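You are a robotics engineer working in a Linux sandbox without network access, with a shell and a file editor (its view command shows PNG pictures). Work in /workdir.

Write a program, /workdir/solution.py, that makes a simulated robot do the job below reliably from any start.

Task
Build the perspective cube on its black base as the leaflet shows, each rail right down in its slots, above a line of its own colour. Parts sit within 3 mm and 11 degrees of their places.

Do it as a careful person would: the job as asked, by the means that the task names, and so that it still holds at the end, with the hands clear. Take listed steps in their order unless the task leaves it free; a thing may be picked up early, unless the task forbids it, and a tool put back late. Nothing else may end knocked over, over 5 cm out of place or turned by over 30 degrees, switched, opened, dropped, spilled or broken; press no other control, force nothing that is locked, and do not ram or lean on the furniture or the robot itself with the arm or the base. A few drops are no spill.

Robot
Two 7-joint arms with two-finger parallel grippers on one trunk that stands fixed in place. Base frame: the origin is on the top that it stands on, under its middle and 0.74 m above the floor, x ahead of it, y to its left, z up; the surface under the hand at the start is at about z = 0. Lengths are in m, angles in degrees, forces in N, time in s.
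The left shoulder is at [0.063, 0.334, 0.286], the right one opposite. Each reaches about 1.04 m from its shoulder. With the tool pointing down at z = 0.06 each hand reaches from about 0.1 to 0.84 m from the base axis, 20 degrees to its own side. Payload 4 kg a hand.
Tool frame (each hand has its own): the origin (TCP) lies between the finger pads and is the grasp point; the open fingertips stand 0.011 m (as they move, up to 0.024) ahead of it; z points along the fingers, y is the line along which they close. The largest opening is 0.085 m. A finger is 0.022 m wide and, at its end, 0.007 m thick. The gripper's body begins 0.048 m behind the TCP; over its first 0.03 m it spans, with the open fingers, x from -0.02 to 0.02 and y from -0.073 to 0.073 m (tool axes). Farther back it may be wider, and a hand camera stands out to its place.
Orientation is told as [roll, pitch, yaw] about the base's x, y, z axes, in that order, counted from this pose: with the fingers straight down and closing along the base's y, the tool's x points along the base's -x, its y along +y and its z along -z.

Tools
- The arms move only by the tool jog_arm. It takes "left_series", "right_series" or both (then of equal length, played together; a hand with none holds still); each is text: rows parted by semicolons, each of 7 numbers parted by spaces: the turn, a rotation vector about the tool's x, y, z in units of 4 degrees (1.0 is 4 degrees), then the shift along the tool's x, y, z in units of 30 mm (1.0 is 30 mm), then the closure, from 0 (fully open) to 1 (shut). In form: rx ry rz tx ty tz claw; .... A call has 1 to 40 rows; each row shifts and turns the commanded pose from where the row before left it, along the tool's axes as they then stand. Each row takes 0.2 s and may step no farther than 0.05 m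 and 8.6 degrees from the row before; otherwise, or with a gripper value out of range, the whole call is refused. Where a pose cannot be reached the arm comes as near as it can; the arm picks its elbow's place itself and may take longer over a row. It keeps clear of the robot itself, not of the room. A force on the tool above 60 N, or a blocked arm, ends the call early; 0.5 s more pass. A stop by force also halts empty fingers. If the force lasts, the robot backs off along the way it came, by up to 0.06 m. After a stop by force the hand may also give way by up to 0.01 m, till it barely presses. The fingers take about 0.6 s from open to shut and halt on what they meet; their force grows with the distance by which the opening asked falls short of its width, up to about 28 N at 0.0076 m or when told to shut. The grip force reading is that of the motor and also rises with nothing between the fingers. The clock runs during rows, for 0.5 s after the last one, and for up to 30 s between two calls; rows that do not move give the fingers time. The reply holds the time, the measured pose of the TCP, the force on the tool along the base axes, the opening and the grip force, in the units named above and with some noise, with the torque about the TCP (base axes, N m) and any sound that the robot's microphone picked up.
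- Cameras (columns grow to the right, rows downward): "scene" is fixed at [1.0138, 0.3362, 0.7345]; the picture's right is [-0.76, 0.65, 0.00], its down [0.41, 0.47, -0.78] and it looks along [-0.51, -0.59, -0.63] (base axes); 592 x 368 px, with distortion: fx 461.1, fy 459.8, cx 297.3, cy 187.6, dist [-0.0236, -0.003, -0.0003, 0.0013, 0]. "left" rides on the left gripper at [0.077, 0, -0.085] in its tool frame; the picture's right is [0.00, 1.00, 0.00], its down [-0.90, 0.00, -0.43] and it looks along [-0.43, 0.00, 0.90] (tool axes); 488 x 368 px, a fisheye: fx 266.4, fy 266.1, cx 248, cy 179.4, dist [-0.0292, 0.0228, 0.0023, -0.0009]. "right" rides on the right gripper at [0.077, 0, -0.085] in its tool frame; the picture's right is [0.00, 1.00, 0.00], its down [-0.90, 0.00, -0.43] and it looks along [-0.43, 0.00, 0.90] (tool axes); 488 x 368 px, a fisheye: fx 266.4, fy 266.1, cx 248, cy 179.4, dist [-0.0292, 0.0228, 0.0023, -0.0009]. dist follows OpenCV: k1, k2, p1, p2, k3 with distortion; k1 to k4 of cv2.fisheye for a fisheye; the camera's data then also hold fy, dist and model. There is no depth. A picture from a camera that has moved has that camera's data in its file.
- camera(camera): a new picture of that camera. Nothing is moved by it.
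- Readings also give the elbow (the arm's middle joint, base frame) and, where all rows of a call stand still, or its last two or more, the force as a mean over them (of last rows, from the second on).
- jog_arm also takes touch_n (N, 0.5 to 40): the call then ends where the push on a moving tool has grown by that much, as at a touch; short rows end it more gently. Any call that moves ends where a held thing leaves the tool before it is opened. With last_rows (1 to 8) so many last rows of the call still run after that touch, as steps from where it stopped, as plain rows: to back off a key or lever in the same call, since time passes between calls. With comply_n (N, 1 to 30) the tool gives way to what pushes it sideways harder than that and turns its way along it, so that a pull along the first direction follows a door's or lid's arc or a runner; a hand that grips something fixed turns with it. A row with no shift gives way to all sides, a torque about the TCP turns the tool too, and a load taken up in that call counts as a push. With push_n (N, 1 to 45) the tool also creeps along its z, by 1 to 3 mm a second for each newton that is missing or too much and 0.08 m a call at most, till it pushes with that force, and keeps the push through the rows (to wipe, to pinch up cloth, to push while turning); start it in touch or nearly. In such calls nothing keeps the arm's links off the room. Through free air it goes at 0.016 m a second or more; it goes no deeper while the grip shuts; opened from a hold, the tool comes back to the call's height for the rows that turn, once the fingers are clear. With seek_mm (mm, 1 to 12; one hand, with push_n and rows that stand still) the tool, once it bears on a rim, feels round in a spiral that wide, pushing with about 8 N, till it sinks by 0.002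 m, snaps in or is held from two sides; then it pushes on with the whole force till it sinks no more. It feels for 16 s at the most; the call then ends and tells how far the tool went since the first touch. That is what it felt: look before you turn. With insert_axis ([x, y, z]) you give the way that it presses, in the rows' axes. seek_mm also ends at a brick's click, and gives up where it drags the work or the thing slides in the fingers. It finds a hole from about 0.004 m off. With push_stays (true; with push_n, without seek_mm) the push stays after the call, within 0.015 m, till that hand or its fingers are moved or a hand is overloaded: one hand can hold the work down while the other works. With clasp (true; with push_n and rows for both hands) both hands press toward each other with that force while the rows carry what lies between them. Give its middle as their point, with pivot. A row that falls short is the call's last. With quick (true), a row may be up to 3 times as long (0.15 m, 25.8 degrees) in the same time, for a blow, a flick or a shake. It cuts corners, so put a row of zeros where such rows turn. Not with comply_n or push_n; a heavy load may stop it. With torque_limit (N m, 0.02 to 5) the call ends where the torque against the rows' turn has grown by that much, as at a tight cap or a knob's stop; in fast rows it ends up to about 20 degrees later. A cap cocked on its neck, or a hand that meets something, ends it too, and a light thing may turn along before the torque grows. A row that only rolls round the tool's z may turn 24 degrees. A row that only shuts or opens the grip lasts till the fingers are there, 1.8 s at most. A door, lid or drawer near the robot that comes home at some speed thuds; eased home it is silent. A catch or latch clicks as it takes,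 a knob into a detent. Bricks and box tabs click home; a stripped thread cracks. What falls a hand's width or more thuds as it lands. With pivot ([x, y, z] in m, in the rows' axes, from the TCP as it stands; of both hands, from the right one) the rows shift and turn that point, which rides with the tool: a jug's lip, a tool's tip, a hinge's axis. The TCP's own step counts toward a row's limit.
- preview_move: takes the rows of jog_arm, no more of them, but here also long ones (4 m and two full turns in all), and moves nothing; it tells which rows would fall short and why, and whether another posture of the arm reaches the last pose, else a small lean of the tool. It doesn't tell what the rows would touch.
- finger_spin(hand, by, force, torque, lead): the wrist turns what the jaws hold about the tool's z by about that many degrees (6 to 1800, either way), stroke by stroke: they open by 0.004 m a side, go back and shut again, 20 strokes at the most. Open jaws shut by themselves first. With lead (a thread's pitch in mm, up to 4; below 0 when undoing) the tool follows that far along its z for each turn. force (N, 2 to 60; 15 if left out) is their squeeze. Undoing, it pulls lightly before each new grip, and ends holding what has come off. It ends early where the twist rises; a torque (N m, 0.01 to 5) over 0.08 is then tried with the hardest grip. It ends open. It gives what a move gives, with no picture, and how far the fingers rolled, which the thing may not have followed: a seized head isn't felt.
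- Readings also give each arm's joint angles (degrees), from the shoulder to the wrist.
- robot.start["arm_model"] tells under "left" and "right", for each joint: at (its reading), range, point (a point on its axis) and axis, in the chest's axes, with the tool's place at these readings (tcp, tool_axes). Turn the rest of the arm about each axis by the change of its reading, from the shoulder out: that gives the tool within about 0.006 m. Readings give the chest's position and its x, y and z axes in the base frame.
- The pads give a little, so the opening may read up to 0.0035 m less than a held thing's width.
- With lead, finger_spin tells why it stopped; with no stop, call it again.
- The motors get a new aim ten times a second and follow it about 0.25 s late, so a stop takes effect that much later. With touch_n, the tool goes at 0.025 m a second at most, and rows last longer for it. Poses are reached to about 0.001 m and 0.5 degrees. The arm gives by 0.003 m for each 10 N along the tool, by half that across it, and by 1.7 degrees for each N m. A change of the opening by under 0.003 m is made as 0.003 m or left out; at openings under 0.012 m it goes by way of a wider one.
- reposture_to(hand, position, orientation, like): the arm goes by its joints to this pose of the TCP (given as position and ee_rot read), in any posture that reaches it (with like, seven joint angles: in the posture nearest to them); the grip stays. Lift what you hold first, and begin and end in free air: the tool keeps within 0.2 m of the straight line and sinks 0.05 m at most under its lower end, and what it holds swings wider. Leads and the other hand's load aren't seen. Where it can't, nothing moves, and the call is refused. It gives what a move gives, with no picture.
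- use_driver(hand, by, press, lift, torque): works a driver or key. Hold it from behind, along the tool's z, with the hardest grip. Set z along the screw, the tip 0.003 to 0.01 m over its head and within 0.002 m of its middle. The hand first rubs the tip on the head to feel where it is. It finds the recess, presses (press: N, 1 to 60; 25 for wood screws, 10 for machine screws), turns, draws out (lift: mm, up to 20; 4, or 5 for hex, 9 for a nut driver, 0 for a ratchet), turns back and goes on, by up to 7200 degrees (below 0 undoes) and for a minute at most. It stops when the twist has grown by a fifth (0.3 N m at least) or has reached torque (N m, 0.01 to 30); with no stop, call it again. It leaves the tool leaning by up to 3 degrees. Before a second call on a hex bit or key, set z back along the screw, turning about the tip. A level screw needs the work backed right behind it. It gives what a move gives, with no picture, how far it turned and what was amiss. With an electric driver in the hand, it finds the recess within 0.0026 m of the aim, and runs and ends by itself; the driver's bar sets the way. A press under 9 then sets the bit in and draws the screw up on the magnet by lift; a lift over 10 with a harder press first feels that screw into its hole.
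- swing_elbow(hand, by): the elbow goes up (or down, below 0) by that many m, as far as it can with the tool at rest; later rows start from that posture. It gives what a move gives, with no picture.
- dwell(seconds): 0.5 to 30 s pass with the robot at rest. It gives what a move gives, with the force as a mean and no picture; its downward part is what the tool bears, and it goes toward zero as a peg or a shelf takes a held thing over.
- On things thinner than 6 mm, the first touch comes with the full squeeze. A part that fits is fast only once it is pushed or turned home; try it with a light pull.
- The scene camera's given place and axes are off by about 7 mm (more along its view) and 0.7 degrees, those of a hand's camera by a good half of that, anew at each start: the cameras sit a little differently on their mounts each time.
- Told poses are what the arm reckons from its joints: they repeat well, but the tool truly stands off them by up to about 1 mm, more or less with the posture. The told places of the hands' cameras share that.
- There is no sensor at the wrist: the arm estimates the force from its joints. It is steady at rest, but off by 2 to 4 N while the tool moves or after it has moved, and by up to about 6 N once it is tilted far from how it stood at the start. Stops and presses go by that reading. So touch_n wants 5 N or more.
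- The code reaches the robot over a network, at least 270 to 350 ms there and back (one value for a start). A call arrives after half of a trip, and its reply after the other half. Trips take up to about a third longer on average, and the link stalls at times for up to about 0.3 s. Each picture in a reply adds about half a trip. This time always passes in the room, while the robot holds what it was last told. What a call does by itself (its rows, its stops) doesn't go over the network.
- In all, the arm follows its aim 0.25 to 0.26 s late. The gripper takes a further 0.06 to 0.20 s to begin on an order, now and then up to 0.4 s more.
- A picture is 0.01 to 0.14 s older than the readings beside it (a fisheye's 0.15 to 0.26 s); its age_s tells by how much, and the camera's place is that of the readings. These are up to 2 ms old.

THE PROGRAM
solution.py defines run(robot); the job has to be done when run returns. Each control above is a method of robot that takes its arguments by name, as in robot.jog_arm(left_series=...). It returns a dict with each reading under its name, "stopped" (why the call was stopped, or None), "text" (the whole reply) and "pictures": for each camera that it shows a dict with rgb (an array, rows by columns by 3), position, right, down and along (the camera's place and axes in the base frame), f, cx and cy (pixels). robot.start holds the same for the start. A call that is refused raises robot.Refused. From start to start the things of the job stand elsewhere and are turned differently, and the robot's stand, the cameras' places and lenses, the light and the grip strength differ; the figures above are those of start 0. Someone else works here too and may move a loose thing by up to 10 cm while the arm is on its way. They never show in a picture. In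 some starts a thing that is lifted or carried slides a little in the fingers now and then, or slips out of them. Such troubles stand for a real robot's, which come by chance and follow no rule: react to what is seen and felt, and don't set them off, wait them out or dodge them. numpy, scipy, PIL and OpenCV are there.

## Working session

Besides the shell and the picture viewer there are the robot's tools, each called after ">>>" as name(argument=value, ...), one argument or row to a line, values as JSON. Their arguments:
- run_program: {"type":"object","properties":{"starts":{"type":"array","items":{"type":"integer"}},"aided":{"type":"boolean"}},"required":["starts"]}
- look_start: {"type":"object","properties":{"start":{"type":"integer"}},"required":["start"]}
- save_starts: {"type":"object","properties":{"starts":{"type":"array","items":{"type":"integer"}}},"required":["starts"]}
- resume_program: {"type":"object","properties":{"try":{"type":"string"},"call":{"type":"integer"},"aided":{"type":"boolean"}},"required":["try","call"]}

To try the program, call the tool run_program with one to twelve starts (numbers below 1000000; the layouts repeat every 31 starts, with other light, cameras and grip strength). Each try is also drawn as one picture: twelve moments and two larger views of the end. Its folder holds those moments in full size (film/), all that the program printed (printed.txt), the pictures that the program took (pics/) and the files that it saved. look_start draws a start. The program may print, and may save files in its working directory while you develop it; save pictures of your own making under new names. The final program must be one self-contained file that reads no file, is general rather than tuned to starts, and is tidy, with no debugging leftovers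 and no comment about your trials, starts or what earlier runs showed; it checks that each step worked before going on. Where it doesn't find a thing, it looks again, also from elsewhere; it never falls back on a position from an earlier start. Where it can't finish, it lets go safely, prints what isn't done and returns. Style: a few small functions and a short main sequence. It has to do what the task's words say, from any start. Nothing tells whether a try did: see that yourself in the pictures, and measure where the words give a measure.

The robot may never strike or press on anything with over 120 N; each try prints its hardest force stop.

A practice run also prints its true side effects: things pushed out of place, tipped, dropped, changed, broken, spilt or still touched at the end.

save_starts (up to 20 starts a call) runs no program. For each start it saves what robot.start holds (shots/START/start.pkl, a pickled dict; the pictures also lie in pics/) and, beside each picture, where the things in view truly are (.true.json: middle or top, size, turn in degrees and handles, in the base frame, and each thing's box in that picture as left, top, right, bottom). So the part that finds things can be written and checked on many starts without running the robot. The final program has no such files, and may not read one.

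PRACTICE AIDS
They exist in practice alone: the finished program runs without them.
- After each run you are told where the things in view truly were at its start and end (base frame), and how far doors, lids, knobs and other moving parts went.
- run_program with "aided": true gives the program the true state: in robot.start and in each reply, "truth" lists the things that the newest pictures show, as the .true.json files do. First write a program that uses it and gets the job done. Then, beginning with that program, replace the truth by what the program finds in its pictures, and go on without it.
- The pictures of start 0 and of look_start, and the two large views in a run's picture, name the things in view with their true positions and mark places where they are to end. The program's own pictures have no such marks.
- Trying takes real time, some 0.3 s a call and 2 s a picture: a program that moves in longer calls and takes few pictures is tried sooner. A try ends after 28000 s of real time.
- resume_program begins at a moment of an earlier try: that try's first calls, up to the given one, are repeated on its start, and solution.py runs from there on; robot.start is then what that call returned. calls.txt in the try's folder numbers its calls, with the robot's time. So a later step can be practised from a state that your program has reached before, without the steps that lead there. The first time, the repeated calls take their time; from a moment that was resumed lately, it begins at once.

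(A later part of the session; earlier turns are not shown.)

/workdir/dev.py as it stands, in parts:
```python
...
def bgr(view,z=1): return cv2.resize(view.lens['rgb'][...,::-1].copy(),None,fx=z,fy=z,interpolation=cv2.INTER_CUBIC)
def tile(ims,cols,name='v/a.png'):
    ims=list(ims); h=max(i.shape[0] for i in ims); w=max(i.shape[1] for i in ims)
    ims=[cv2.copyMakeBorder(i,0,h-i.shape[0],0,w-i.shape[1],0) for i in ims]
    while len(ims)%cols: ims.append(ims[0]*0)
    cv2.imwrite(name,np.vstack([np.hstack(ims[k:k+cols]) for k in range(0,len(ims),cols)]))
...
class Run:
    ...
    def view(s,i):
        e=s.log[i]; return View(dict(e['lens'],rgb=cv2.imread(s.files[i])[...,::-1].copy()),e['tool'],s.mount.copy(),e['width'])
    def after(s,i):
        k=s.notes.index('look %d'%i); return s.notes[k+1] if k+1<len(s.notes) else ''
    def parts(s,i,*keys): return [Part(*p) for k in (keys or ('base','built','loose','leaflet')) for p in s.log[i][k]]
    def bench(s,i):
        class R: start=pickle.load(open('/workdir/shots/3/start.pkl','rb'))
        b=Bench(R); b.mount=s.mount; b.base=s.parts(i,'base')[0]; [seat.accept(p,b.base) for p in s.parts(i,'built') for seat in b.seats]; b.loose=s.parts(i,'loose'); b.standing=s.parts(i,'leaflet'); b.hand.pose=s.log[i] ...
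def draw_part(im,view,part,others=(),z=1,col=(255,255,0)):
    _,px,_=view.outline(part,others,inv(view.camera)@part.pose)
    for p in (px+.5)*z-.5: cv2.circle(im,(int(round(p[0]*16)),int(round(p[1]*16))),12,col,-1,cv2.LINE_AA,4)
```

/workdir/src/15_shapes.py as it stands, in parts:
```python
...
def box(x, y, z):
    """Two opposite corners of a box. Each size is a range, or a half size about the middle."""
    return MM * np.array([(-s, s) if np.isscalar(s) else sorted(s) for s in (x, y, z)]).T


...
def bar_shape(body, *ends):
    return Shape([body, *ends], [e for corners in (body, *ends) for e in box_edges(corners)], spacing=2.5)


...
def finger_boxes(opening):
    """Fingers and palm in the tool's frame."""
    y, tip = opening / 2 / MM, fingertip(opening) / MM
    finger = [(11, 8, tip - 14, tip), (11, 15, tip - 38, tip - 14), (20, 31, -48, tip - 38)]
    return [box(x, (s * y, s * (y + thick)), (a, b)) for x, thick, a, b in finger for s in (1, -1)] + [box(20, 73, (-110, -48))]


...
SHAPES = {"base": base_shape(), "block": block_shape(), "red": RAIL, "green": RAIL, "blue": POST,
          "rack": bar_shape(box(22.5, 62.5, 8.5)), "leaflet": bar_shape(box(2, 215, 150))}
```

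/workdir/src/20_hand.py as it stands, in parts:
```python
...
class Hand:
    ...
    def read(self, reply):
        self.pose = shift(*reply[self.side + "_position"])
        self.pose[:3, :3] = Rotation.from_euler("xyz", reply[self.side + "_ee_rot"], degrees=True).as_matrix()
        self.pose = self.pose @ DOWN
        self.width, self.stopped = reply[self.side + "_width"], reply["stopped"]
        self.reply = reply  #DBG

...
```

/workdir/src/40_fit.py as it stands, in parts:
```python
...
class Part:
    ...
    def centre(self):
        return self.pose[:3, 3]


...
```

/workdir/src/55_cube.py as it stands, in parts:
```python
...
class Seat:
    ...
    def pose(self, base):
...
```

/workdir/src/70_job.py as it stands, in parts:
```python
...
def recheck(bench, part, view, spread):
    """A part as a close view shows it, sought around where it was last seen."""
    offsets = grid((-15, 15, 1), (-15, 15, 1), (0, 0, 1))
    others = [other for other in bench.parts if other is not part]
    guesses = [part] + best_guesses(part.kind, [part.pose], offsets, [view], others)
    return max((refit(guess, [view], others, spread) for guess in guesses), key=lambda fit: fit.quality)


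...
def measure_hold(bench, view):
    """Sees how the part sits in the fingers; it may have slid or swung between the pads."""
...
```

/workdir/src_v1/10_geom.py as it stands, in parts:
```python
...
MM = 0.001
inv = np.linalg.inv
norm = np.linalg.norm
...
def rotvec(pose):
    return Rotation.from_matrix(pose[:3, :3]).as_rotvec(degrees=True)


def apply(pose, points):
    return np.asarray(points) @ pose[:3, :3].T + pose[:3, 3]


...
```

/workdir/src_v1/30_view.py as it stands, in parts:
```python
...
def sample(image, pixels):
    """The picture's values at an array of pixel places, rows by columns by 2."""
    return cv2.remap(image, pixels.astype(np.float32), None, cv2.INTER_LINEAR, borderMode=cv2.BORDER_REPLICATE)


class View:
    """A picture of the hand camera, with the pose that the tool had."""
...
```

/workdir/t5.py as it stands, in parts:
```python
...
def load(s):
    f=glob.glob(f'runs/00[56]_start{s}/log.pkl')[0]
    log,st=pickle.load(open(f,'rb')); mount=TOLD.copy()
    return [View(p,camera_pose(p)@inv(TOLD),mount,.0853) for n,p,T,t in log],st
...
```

View /workdir/v/a.png

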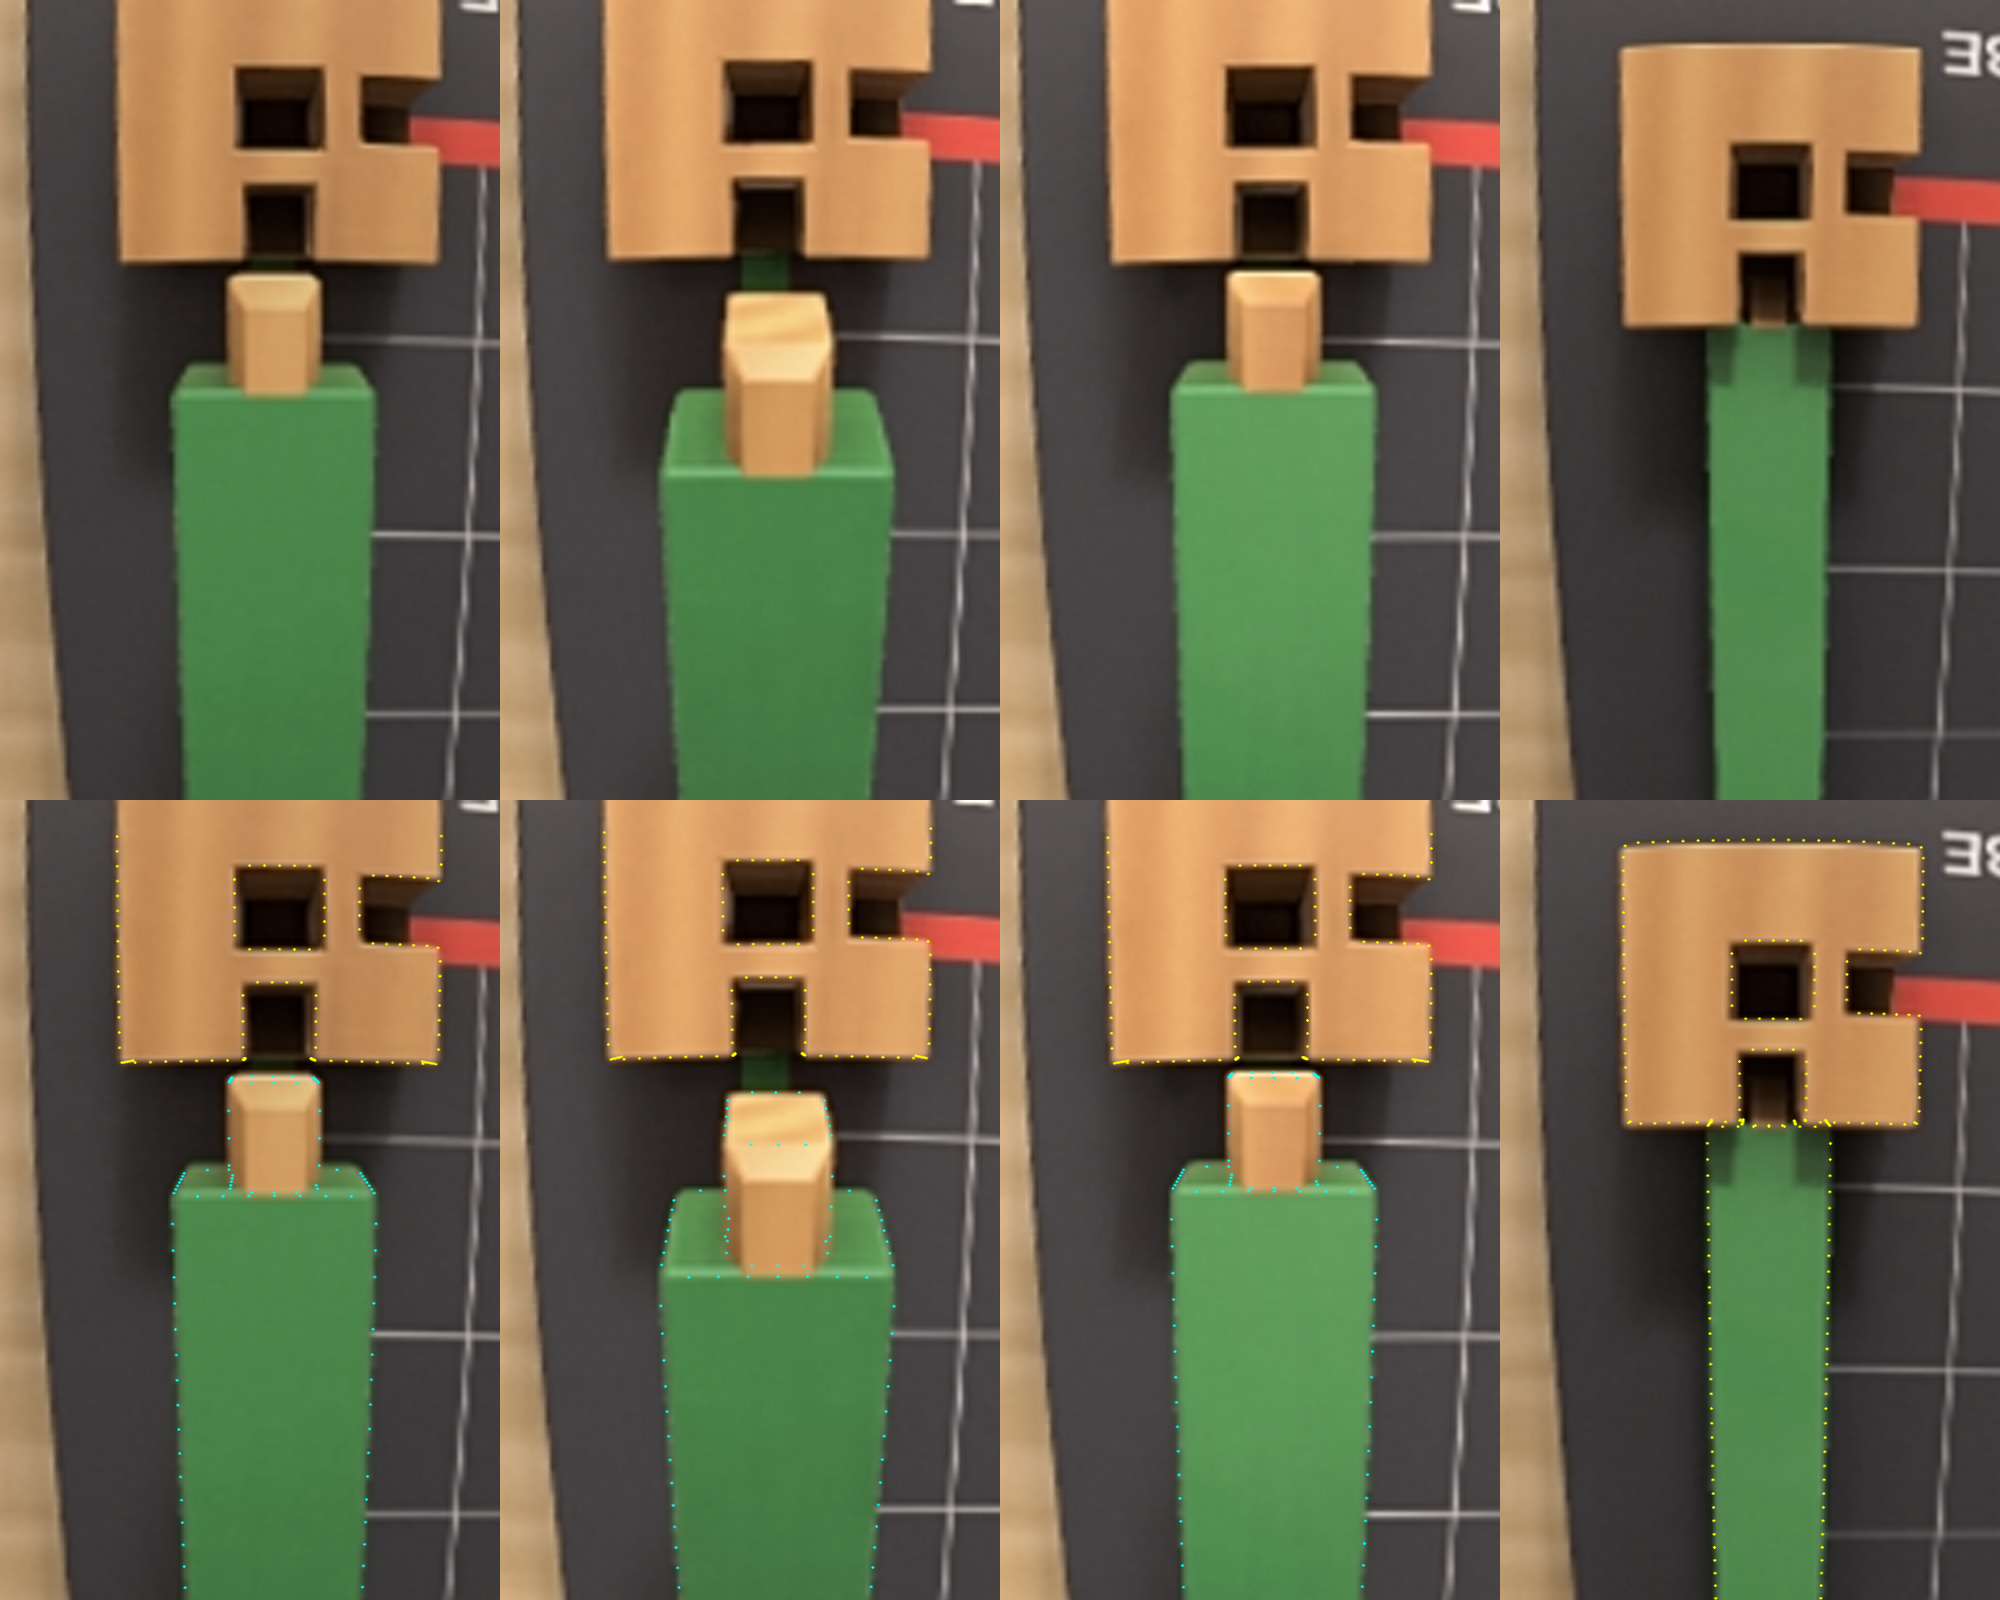

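```bash
cd /workdir && cat > t21.py <<'EOF'
import re,glob,numpy as np
np.set_printoptions(precision=2,suppress=True,linewidth=170)
A={}
for f in glob.glob('runs/009*/notes.txt')+glob.glob('runs/010*/notes.txt'):
    J=[l for l in open(f) if l.startswith('jog')]
    def g(l): 
        m=re.findall(r'\[([^\]]*)\]',l); return np.r_[np.array(m[0].split(),float),np.array(m[1].split(),float),np.array(m[3].split(),float)[6]]
    for a,b in zip(J,J[1:]):
        if "'touch_n': 12" in b: A.setdefault('pre',[]).append(g(a)); A.setdefault('feel12',[]).append(g(b))
        if "'touch_n': 8" in b: A.setdefault('prepick',[]).append(g(a)); A.setdefault('feel8',[]).append(g(b))
for k,x in A.items():
    x=np.array(x); x=x[np.abs(x[:,0])<2.5]; print(k,len(x),x[:,:6].mean(0),x[:,:6].std(0),np.abs(x[:,:6]).max(0))
    for lo,hi in((-180,-45),(-45,45),(45,180)):
        y=x[(x[:,6]>lo)&(x[:,6]<=hi)]; print('     j7',lo,len(y),y[:,:6].mean(0),y[:,:6].std(0))
EOF
python3 t21.py
```

```text
prepick 84 [ 0.04  0.08  0.15 -0.04  0.05 -0.01] [0.4  0.43 0.46 0.18 0.21 0.19] [1.   1.   1.36 0.56 0.58 0.42]
     j7 -180 22 [ 0.07  0.02  0.11  0.    0.03 -0.03] [0.34 0.45 0.33 0.13 0.19 0.2 ]
     j7 -45 39 [ 0.05  0.13  0.21 -0.05  0.07 -0.02] [0.46 0.37 0.54 0.2  0.23 0.18]
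     j7 45 23 [-0.01  0.04  0.1  -0.07  0.04  0.04] [0.34 0.5  0.4  0.2  0.2  0.17]
feel8 84 [ 0.04  0.01  0.02 -0.06 -0.01  0.01] [0.43 0.47 0.39 0.18 0.18 0.17] [1.24 1.42 0.87 0.56 0.46 0.54]
     j7 -180 22 [ 0.09 -0.09 -0.02 -0.04  0.04  0.07] [0.45 0.56 0.36 0.17 0.17 0.19]
     j7 -45 39 [ 0.03  0.07  0.05 -0.08 -0.06 -0.  ] [0.42 0.45 0.33 0.17 0.16 0.17]
     j7 45 23 [ 0.01 -0.01  0.02 -0.04  0.03 -0.02] [0.41 0.41 0.49 0.19 0.18 0.14]
pre 96 [ 0.04  0.14 -0.06 -0.09  0.07  0.04] [0.46 0.43 0.45 0.18 0.19 0.18] [1.13 1.17 1.12 0.53 0.64 0.42]
     j7 -180 20 [ 0.06  0.24 -0.   -0.09  0.05  0.09] [0.44 0.31 0.46 0.18 0.21 0.14]
     j7 -45 57 [ 0.06  0.18 -0.1  -0.08  0.11  0.06] [0.49 0.44 0.43 0.18 0.19 0.19]
     j7 45 19 [-0.01 -0.08 -0.03 -0.12 -0.03 -0.06] [0.41 0.44 0.48 0.16 0.16 0.13]
feel12 85 [ 0.05  0.03 -5.75 -0.03  0.09 -0.02] [0.8  0.49 3.75 0.15 0.29 0.18] [ 2.45  1.41 19.09  0.43  0.84  0.46]
     j7 -180 19 [ 0.08 -0.26 -6.14 -0.01  0.03  0.02] [0.76 0.43 4.38 0.15 0.39 0.22]
     j7 -45 47 [ 0.15 -0.04 -5.26 -0.04  0.18 -0.06] [0.87 0.38 3.07 0.16 0.25 0.16]
     j7 45 19 [-0.21  0.5  -6.57 -0.03 -0.07  0.01] [0.58 0.47 4.35 0.14 0.18 0.14]
```

```bash
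cd /workdir && cat > t22.py <<'EOF'
import re,glob,numpy as np
np.set_printoptions(precision=2,suppress=True,linewidth=170)
S=[]
for f in glob.glob('runs/009*/notes.txt')+glob.glob('runs/010*/notes.txt'):
    J=[l for l in open(f) if l.startswith('jog')]
    def g(l): 
        m=re.findall(r'\[([^\]]*)\]',l); return np.r_[np.array(m[0].split(),float),np.array(m[1].split(),float)]
    for k in range(2,len(J)-2):
        if "'touch_n': 8" in J[k] and 'stopped' not in J[k]: S.append([g(J[k+d]) for d in (-2,-1,0,1,2)])
S=np.array(S); print(S.shape); print('std',S.std(0))
for ax in range(6):
    C=np.corrcoef(S[:,:,ax].T); print(ax,[round(C[i,i+1],2) for i in range(4)],[round(C[i,i+2],2) for i in range(3)])
EOF
python3 t22.py; python3 - <<'EOF'
import pickle
st=pickle.load(open('/workdir/shots/3/start.pkl','rb')); print(st['text'][:1500]); print(st.keys())
EOF
grep -h "stopped" runs/010_start1/notes.txt | head -2 | cut -c150-600; grep -h HEARD runs/010*/notes.txt | head
```

```text
(84, 5, 6)
std [[0.7  0.69 0.9  0.21 0.21 0.2 ]
 [0.4  0.43 0.46 0.18 0.21 0.19]
 [0.43 0.47 0.39 0.18 0.18 0.17]
 [0.18 0.19 0.28 0.15 0.15 0.14]
 [0.35 0.31 0.36 0.05 0.05 0.02]]
0 [np.float64(-0.14), np.float64(0.35), np.float64(-0.29), np.float64(-0.16)] [np.float64(-0.06), np.float64(-0.08), np.float64(-0.26)]
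1 [np.float64(-0.25), np.float64(0.02), np.float64(-0.23), np.float64(-0.19)] [np.float64(0.11), np.float64(0.08), np.float64(-0.32)]
2 [np.float64(-0.36), np.float64(-0.51), np.float64(-0.46), np.float64(-0.23)] [np.float64(0.24), np.float64(-0.03), np.float64(-0.16)]
3 [np.float64(-0.11), np.float64(-0.31), np.float64(-0.32), np.float64(-0.34)] [np.float64(-0.23), np.float64(-0.32), np.float64(-0.0)]
4 [np.float64(-0.12), np.float64(-0.15), np.float64(-0.26), np.float64(-0.27)] [np.float64(-0.15), np.float64(-0.37), np.float64(0.02)]
5 [np.float64(-0.43), np.float64(-0.24), np.float64(-0.22), np.float64(-0.05)] [np.float64(-0.03), np.float64(-0.34), np.float64(0.11)]
clock: 0.0
left_position: [0.3722, -0.0557, 0.2584]
left_ee_rot: [0.0, 0.0, 0.0]
left_contact_force: [0.0, 0.0, 0.0]
left_torque: [0.0, 0.0, 0.0]
left_width: 0.0851
left_grasp_force: 0.1
left_joint angles: [55.3, 27.5, 7.2, 79.4, -3.5, 73.3, 132.0]
left_elbow: [0.1761, 0.173, 0.6591]
right_position: [0.4695, -0.5885, 0.2923]
right_ee_rot: [0.0, 0.0, 0.0]
right_contact_force: [0.0, 0.0, 0.0]
right_torque: [0.0, 0.0, 0.0]
right_width: 0.0851
right_grasp_force: 0.0
right_joint angles: [-13.3, 26.2, 30.7, 78.1, -13.2, 79.3, -136.2]
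right_elbow: [0.2418, -0.379, 0.6619]
chest position: [-0.0, 0.0001, 0.2859]
chest axes: [[1.0, -0.0002, 0.0], [0.0002, 1.0, 0.0], [0.0, 0.0, 1.0]]
dict_keys(['stopped', 'text', 'clock', 'left_position', 'left_ee_rot', 'left_contact_force', 'left_torque', 'left_width', 'left_grasp_force', 'left_joint angles', 'left_elbow', 'right_position', 'right_ee_rot', 'right_contact_force', 'right_torque', 'right_width', 'right_grasp_force', 'right_joint angles', 'right_elbow', 'chest position', 'chest axes', 'pictures', 'arm_model'])
nd): the force on the tool changed by as much as was asked; the commanded pose now lies on the row's line, as far along as the tool got
nd): the force on the tool changed by as much as was asked; the commanded pose now lies on the row's line, as far along as the tool got
```

```bash
cd /workdir && cat > t23.py <<'EOF'
exec(open('dev.py').read())
runs=[Run(d) for d in ('009','010_start1','010_start7','010_start15','010_start26')]
for hp,ht in ((8.75,77.5),(8.87,77.5),(9,77.5),(8.87,77),(8.87,78.5)):
    SHAPES['blue']=bar_shape(box(hp,hp,65),box(5,5,(65,ht)),box(5,5,(-ht,-65)))
    print(hp,ht)
    for R in runs:
        out=[]
        for i in range(16,len(R.log)):
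            if R.after(i).startswith('pick blue') and R.log[i+1]['held']:
                b=R.bench(i); v=R.view(i)
                p=min([p for p in b.loose if p.kind=='blue'],key=lambda p:norm(p.centre-v.tool[:3,3])); p.pose[2,3]=.092
                s=recheck(b,p,v,(4,4,1,.3,.3,4))
                k,ih=R.log[i+1]['held']; b=R.bench(i+1); b.held=Part(k,np.eye(4)); b.in_hand=ih; v=R.view(i+1); measure_hold(b,v)
                e=np.sign(ih[2,2])*.075
                out.append([(s.centre[2]-.092)/MM,*((b.in_hand-ih)[[0,2],3]/MM),rotvec(b.in_hand@inv(ih))[1],(apply(b.in_hand,(0,0,e))-apply(ih,(0,0,e)))[0]/MM,b.held.quality])
        print('   ',R.d[-10:],np.mean(out,0),np.std(out,0))
EOF
OMP_NUM_THREADS=1 python3 t23.py
```

```text
8.75 77.5
    009_start3 [0.53 0.07 1.08 0.74 1.03 0.  ] [0.08 0.28 0.5  0.27 0.45 0.  ]
    010_start1 [0.26 1.35 0.19 1.02 2.69 0.  ] [0.17 1.34 1.42 1.76 3.5  0.  ]
    010_start7 [ 0.07  1.04 -0.13  0.53  1.74  0.  ] [0.39 2.9  1.21 0.47 3.51 0.  ]
    10_start15 [ 0.15  1.6  -3.09 -0.79  0.57  0.  ] [0.12 2.66 4.57 1.   1.41 0.  ]
    10_start26 [ 0.48  0.37 -0.26  0.33  0.8   0.  ] [0.3  0.41 0.16 0.22 0.5  0.  ]
8.87 77.5
    009_start3 [-0.12 -0.44  1.65  0.88  0.72  0.  ] [0.04 0.26 0.61 0.3  0.38 0.  ]
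    010_start1 [-0.4   0.44  0.01  0.21  0.72  0.  ] [0.15 0.98 1.36 0.38 0.79 0.  ]
    010_start7 [-0.5   0.    0.59  0.29  0.39  0.  ] [0.35 2.35 1.57 0.34 1.97 0.  ]
    10_start15 [-0.46 -0.34 -0.24 -0.01 -0.35  0.  ] [0.15 0.84 1.57 0.13 0.75 0.  ]
    10_start26 [-0.13 -0.11  0.3   0.46  0.49  0.  ] [0.31 0.51 0.06 0.23 0.54 0.  ]
9 77.5
    009_start3 [-0.79 -0.99  2.26  1.03  0.36  0.  ] [0.06 0.25 0.6  0.3  0.36 0.  ]
    010_start1 [-1.07 -0.08  0.61  0.34  0.36  0.  ] [0.13 1.19 1.61 0.39 0.89 0.  ]
    010_start7 [-0.84 -0.8   1.6   0.54 -0.09  0.  ] [0.29 2.32 1.52 0.25 2.04 0.  ]
    10_start15 [-1.11 -0.77  0.24  0.09 -0.65  0.  ] [0.15 1.05 1.86 0.21 0.84 0.  ]
    10_start26 [-0.78 -0.74  1.12  0.64  0.09  0.  ] [0.26 0.63 0.26 0.27 0.59 0.  ]
8.87 77
    009_start3 [ 0.01 -0.32  1.51  0.85  0.79  0.  ] [0.06 0.4  0.79 0.34 0.4  0.  ]
    010_start1 [-0.26  0.77 -0.53  0.07  0.86  0.  ] [0.12 1.3  1.81 0.41 0.94 0.  ]
    010_start7 [-0.38 -0.04  0.08  0.5   0.61  0.  ] [0.42 2.31 2.64 0.1  2.36 0.  ]
    10_start15 [-0.35 -0.02 -0.75 -0.14 -0.2   0.  ] [0.12 1.16 2.13 0.28 0.87 0.  ]
    10_start26 [-0.08 -0.21  0.6   0.49  0.44  0.  ] [0.37 0.55 0.44 0.3  0.5  0.  ]
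8.87 78.5
    009_start3 [-0.14 -0.67  2.27  0.9   0.52  0.  ] [0.12 0.35 0.81 0.31 0.38 0.  ]
    010_start1 [-0.28  0.39  1.93  1.71  2.62  0.  ] [0.33 1.12 0.41 1.23 2.73 0.  ]
    010_start7 [-0.31 -0.11  0.16  0.53  0.59  0.  ] [0.22 2.34 2.75 0.15 2.42 0.  ]
    10_start15 [-0.18  0.57 -1.67 -0.44 -0.01  0.  ] [0.34 2.23 3.92 0.84 1.2  0.  ]
    10_start26 [-0.04 -0.48  1.15  0.57  0.27  0.  ] [0.25 0.51 0.3  0.26 0.51 0.  ]
```

```bash
cd /workdir && cat > t24.py <<'EOF'
exec(open('dev.py').read())
ims=[]
for d,ns in (('010_start7',(0,1,2)),('010_start26',(0,))):
  R=Run(d); I=[i for i in range(len(R.log)) if R.log[i]['held'] and R.log[i]['held'][0]=='blue']
  for n in ns:
    i=I[n]; v=R.view(i); b=R.bench(i); z=4; im=bgr(v,z)
    k,ih=R.log[i]['held']; b.held=Part(k,np.eye(4)); b.in_hand=ih; measure_hold(b,v); draw_part(im,v,b.held,[],z)
    for p in R.parts(i+1,'built'): draw_part(im,v,p,[b.held],z,(0,255,255))
    ims.append(im[300:1472,760:1220])
tile(ims,4)
EOF
python3 t24.py
```

```text
(no output)
```

View /workdir/v/a.png

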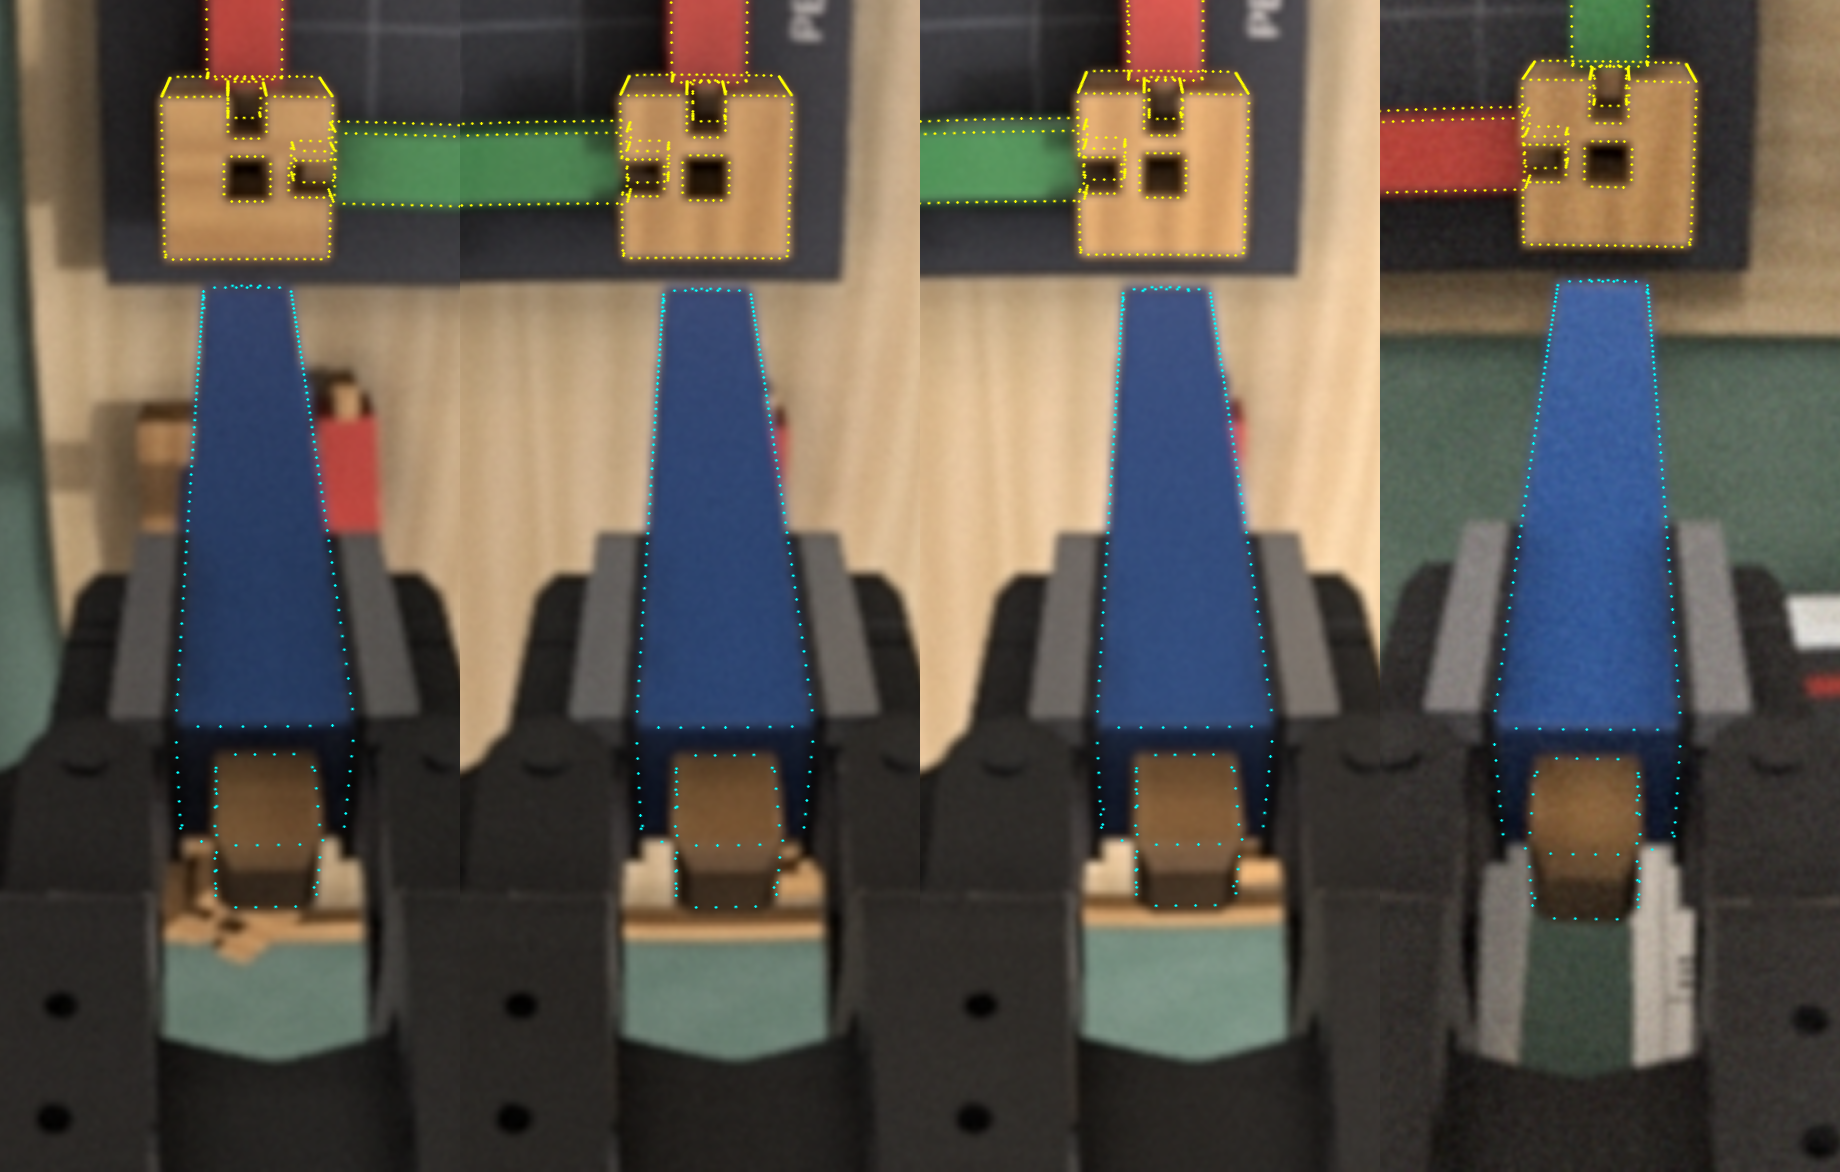

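```bash
cd /workdir && cat > t25.py <<'EOF'
exec(open('dev.py').read())
runs=[Run(d) for d in ('009','010_start1','010_start7','010_start15','010_start26')]
G=float(sys.argv[1])
def __init__(self, picture, tool, mount, opening):
    self.lens, self.tool, self.mount, self.fingers = picture, tool, mount, finger_boxes(opening)
    self.rgb = cv2.GaussianBlur(picture["rgb"].astype(np.float32), (0, 0), 0.5)
    grey = self.rgb.mean(axis=2, keepdims=True)
    self.image = (grey + 2 * (self.rgb - grey)) / np.percentile(grey, 75)
    lin=cv2.GaussianBlur((picture["rgb"].astype(np.float32)/255)**G, (0, 0), 0.5); g=lin.mean(axis=2,keepdims=True)
    self.lin=g+2*(lin-g)
def find_edges(self, pixels, normals, reach):
    if not len(pixels): return np.zeros(0)
    offsets = np.arange(-reach - 2, reach + 2.01, 0.25)
    at=pixels[:, None] + offsets[:, None] * normals[:, None]
    profiles = sample(self.image, at); lin=sample(self.lin,at)
    steps = norm(profiles[:, 6:] - profiles[:, :-6], axis=2); ls=norm(lin[:, 6:] - lin[:, :-6], axis=2); offsets=offsets[3:-3]
    steps=steps*0+ls/np.maximum((lin[:,6:].mean(2)+lin[:,:-6].mean(2)).mean(1,keepdims=True)/2,1e-3)**(1-1/G)/G/np.percentile(self.rgb,75)*255
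    steps,offsets=steps[:,4:-4],offsets[4:-4]
    left, middle, right = steps[:, :-2], steps[:, 1:-1], steps[:, 2:]
    peaks = (middle >= left) & (middle > right) & (middle > 0.05)
    best = (peaks * np.sqrt(middle) * (1 - 0.5 * (offsets[1:-1] / reach) ** 2)).argmax(axis=1)
    a, b, c, found = (v[np.arange(len(best)), best] for v in (left, middle, right, peaks))
    return np.where(found, offsets[best + 1] + 0.125 * (c - a) / np.maximum(2 * b - a - c, 1e-9), np.nan)
View.__init__=__init__; View.find_edges=find_edges
hp=8.87
SHAPES['blue']=bar_shape(box(hp,hp,65),box(5,5,(65,77.5)),box(5,5,(-77.5,-65)))
print('gamma',G)
for R in runs:
    out=[]
    for i in range(16,len(R.log)):
        if R.after(i).startswith('pick blue') and R.log[i+1]['held']:
            b=R.bench(i); v=R.view(i)
            p=min([p for p in b.loose if p.kind=='blue'],key=lambda p:norm(p.centre-v.tool[:3,3])); p.pose[2,3]=.092
            s=recheck(b,p,v,(4,4,1,.3,.3,4))
            k,ih=R.log[i+1]['held']; b=R.bench(i+1); b.held=Part(k,np.eye(4)); b.in_hand=ih; v=R.view(i+1); measure_hold(b,v)
            e=np.sign(ih[2,2])*.075
            out.append([(s.centre[2]-.092)/MM,*((b.in_hand-ih)[[0,2],3]/MM),rotvec(b.in_hand@inv(ih))[1],(apply(b.in_hand,(0,0,e))-apply(ih,(0,0,e)))[0]/MM,s.quality])
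    print('   ',R.d[-10:],np.mean(out,0),np.std(out,0))
EOF
export OMP_NUM_THREADS=1; (python3 t25.py 1 >v/o1.txt; python3 t25.py 0.6 >>v/o1.txt) & (python3 t25.py 2.2 > v/o2.txt;python3 t25.py 1.5 >> v/o2.txt); wait; cat v/o1.txt v/o2.txt
```

```text
gamma 1.0
    009_start3 [-0.13 -0.44  1.66  0.88  0.72  0.82] [0.04 0.26 0.62 0.3  0.38 0.01]
    010_start1 [-0.4   0.44  0.01  0.21  0.72  0.84] [0.15 0.97 1.35 0.38 0.78 0.01]
    010_start7 [-0.49 -0.05  0.66  0.33  0.38  0.8 ] [0.33 2.26 1.45 0.29 1.96 0.02]
    10_start15 [-0.45 -0.36 -0.21 -0.   -0.36  0.81] [0.15 0.84 1.58 0.14 0.75 0.03]
    10_start26 [-0.13 -0.11  0.31  0.45  0.48  0.79] [0.31 0.51 0.06 0.23 0.54 0.02]
gamma 0.6
    009_start3 [ 0.02 -0.18  1.55  1.03  1.18  0.78] [0.05 0.29 0.6  0.33 0.5  0.02]
    010_start1 [-0.48  0.88  0.63  1.06  2.27  0.82] [0.39 1.61 1.82 1.76 3.55 0.01]
    010_start7 [-0.59  0.26  0.8   0.7   1.18  0.74] [0.46 3.13 1.39 0.48 3.74 0.04]
    10_start15 [-0.63  0.85 -2.19 -0.61  0.06  0.78] [0.3  2.6  4.4  0.9  1.47 0.04]
    10_start26 [-0.16  0.94  0.68  1.63  3.08  0.73] [0.47 1.44 0.68 1.23 2.97 0.03]
gamma 2.2
    009_start3 [-0.14 -1.57  2.82  0.75 -0.58  0.77] [0.18 0.44 0.12 0.23 0.6  0.  ]
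    010_start1 [ 0.01  1.   -0.8   0.11  1.13  0.81] [0.4  0.37 0.74 0.36 0.46 0.02]
    010_start7 [ 0.37  0.85 -0.57  0.07  0.94  0.78] [0.33 1.32 0.49 0.1  1.37 0.01]
    10_start15 [ 0.22  0.12 -0.73 -0.09 -0.01  0.79] [0.21 0.13 0.93 0.16 0.26 0.02]
    10_start26 [-0.02 -1.01  1.31  0.44 -0.43  0.79] [0.27 0.44 0.23 0.2  0.52 0.02]
gamma 1.5
    009_start3 [-0.24 -0.84  1.92  0.72  0.1   0.82] [0.09 0.29 0.38 0.26 0.42 0.01]
    010_start1 [-0.24  0.7  -0.33  0.13  0.87  0.84] [0.14 0.77 1.03 0.3  0.7  0.02]
    010_start7 [-0.1   0.36  0.09  0.2   0.62  0.83] [0.13 1.96 1.07 0.17 1.76 0.01]
    10_start15 [-0.08 -0.14 -0.43 -0.03 -0.18  0.82] [0.13 0.61 1.4  0.13 0.55 0.01]
    10_start26 [-0.08 -0.49  0.77  0.43  0.08  0.81] [0.09 0.48 0.1  0.21 0.5  0.01]
```

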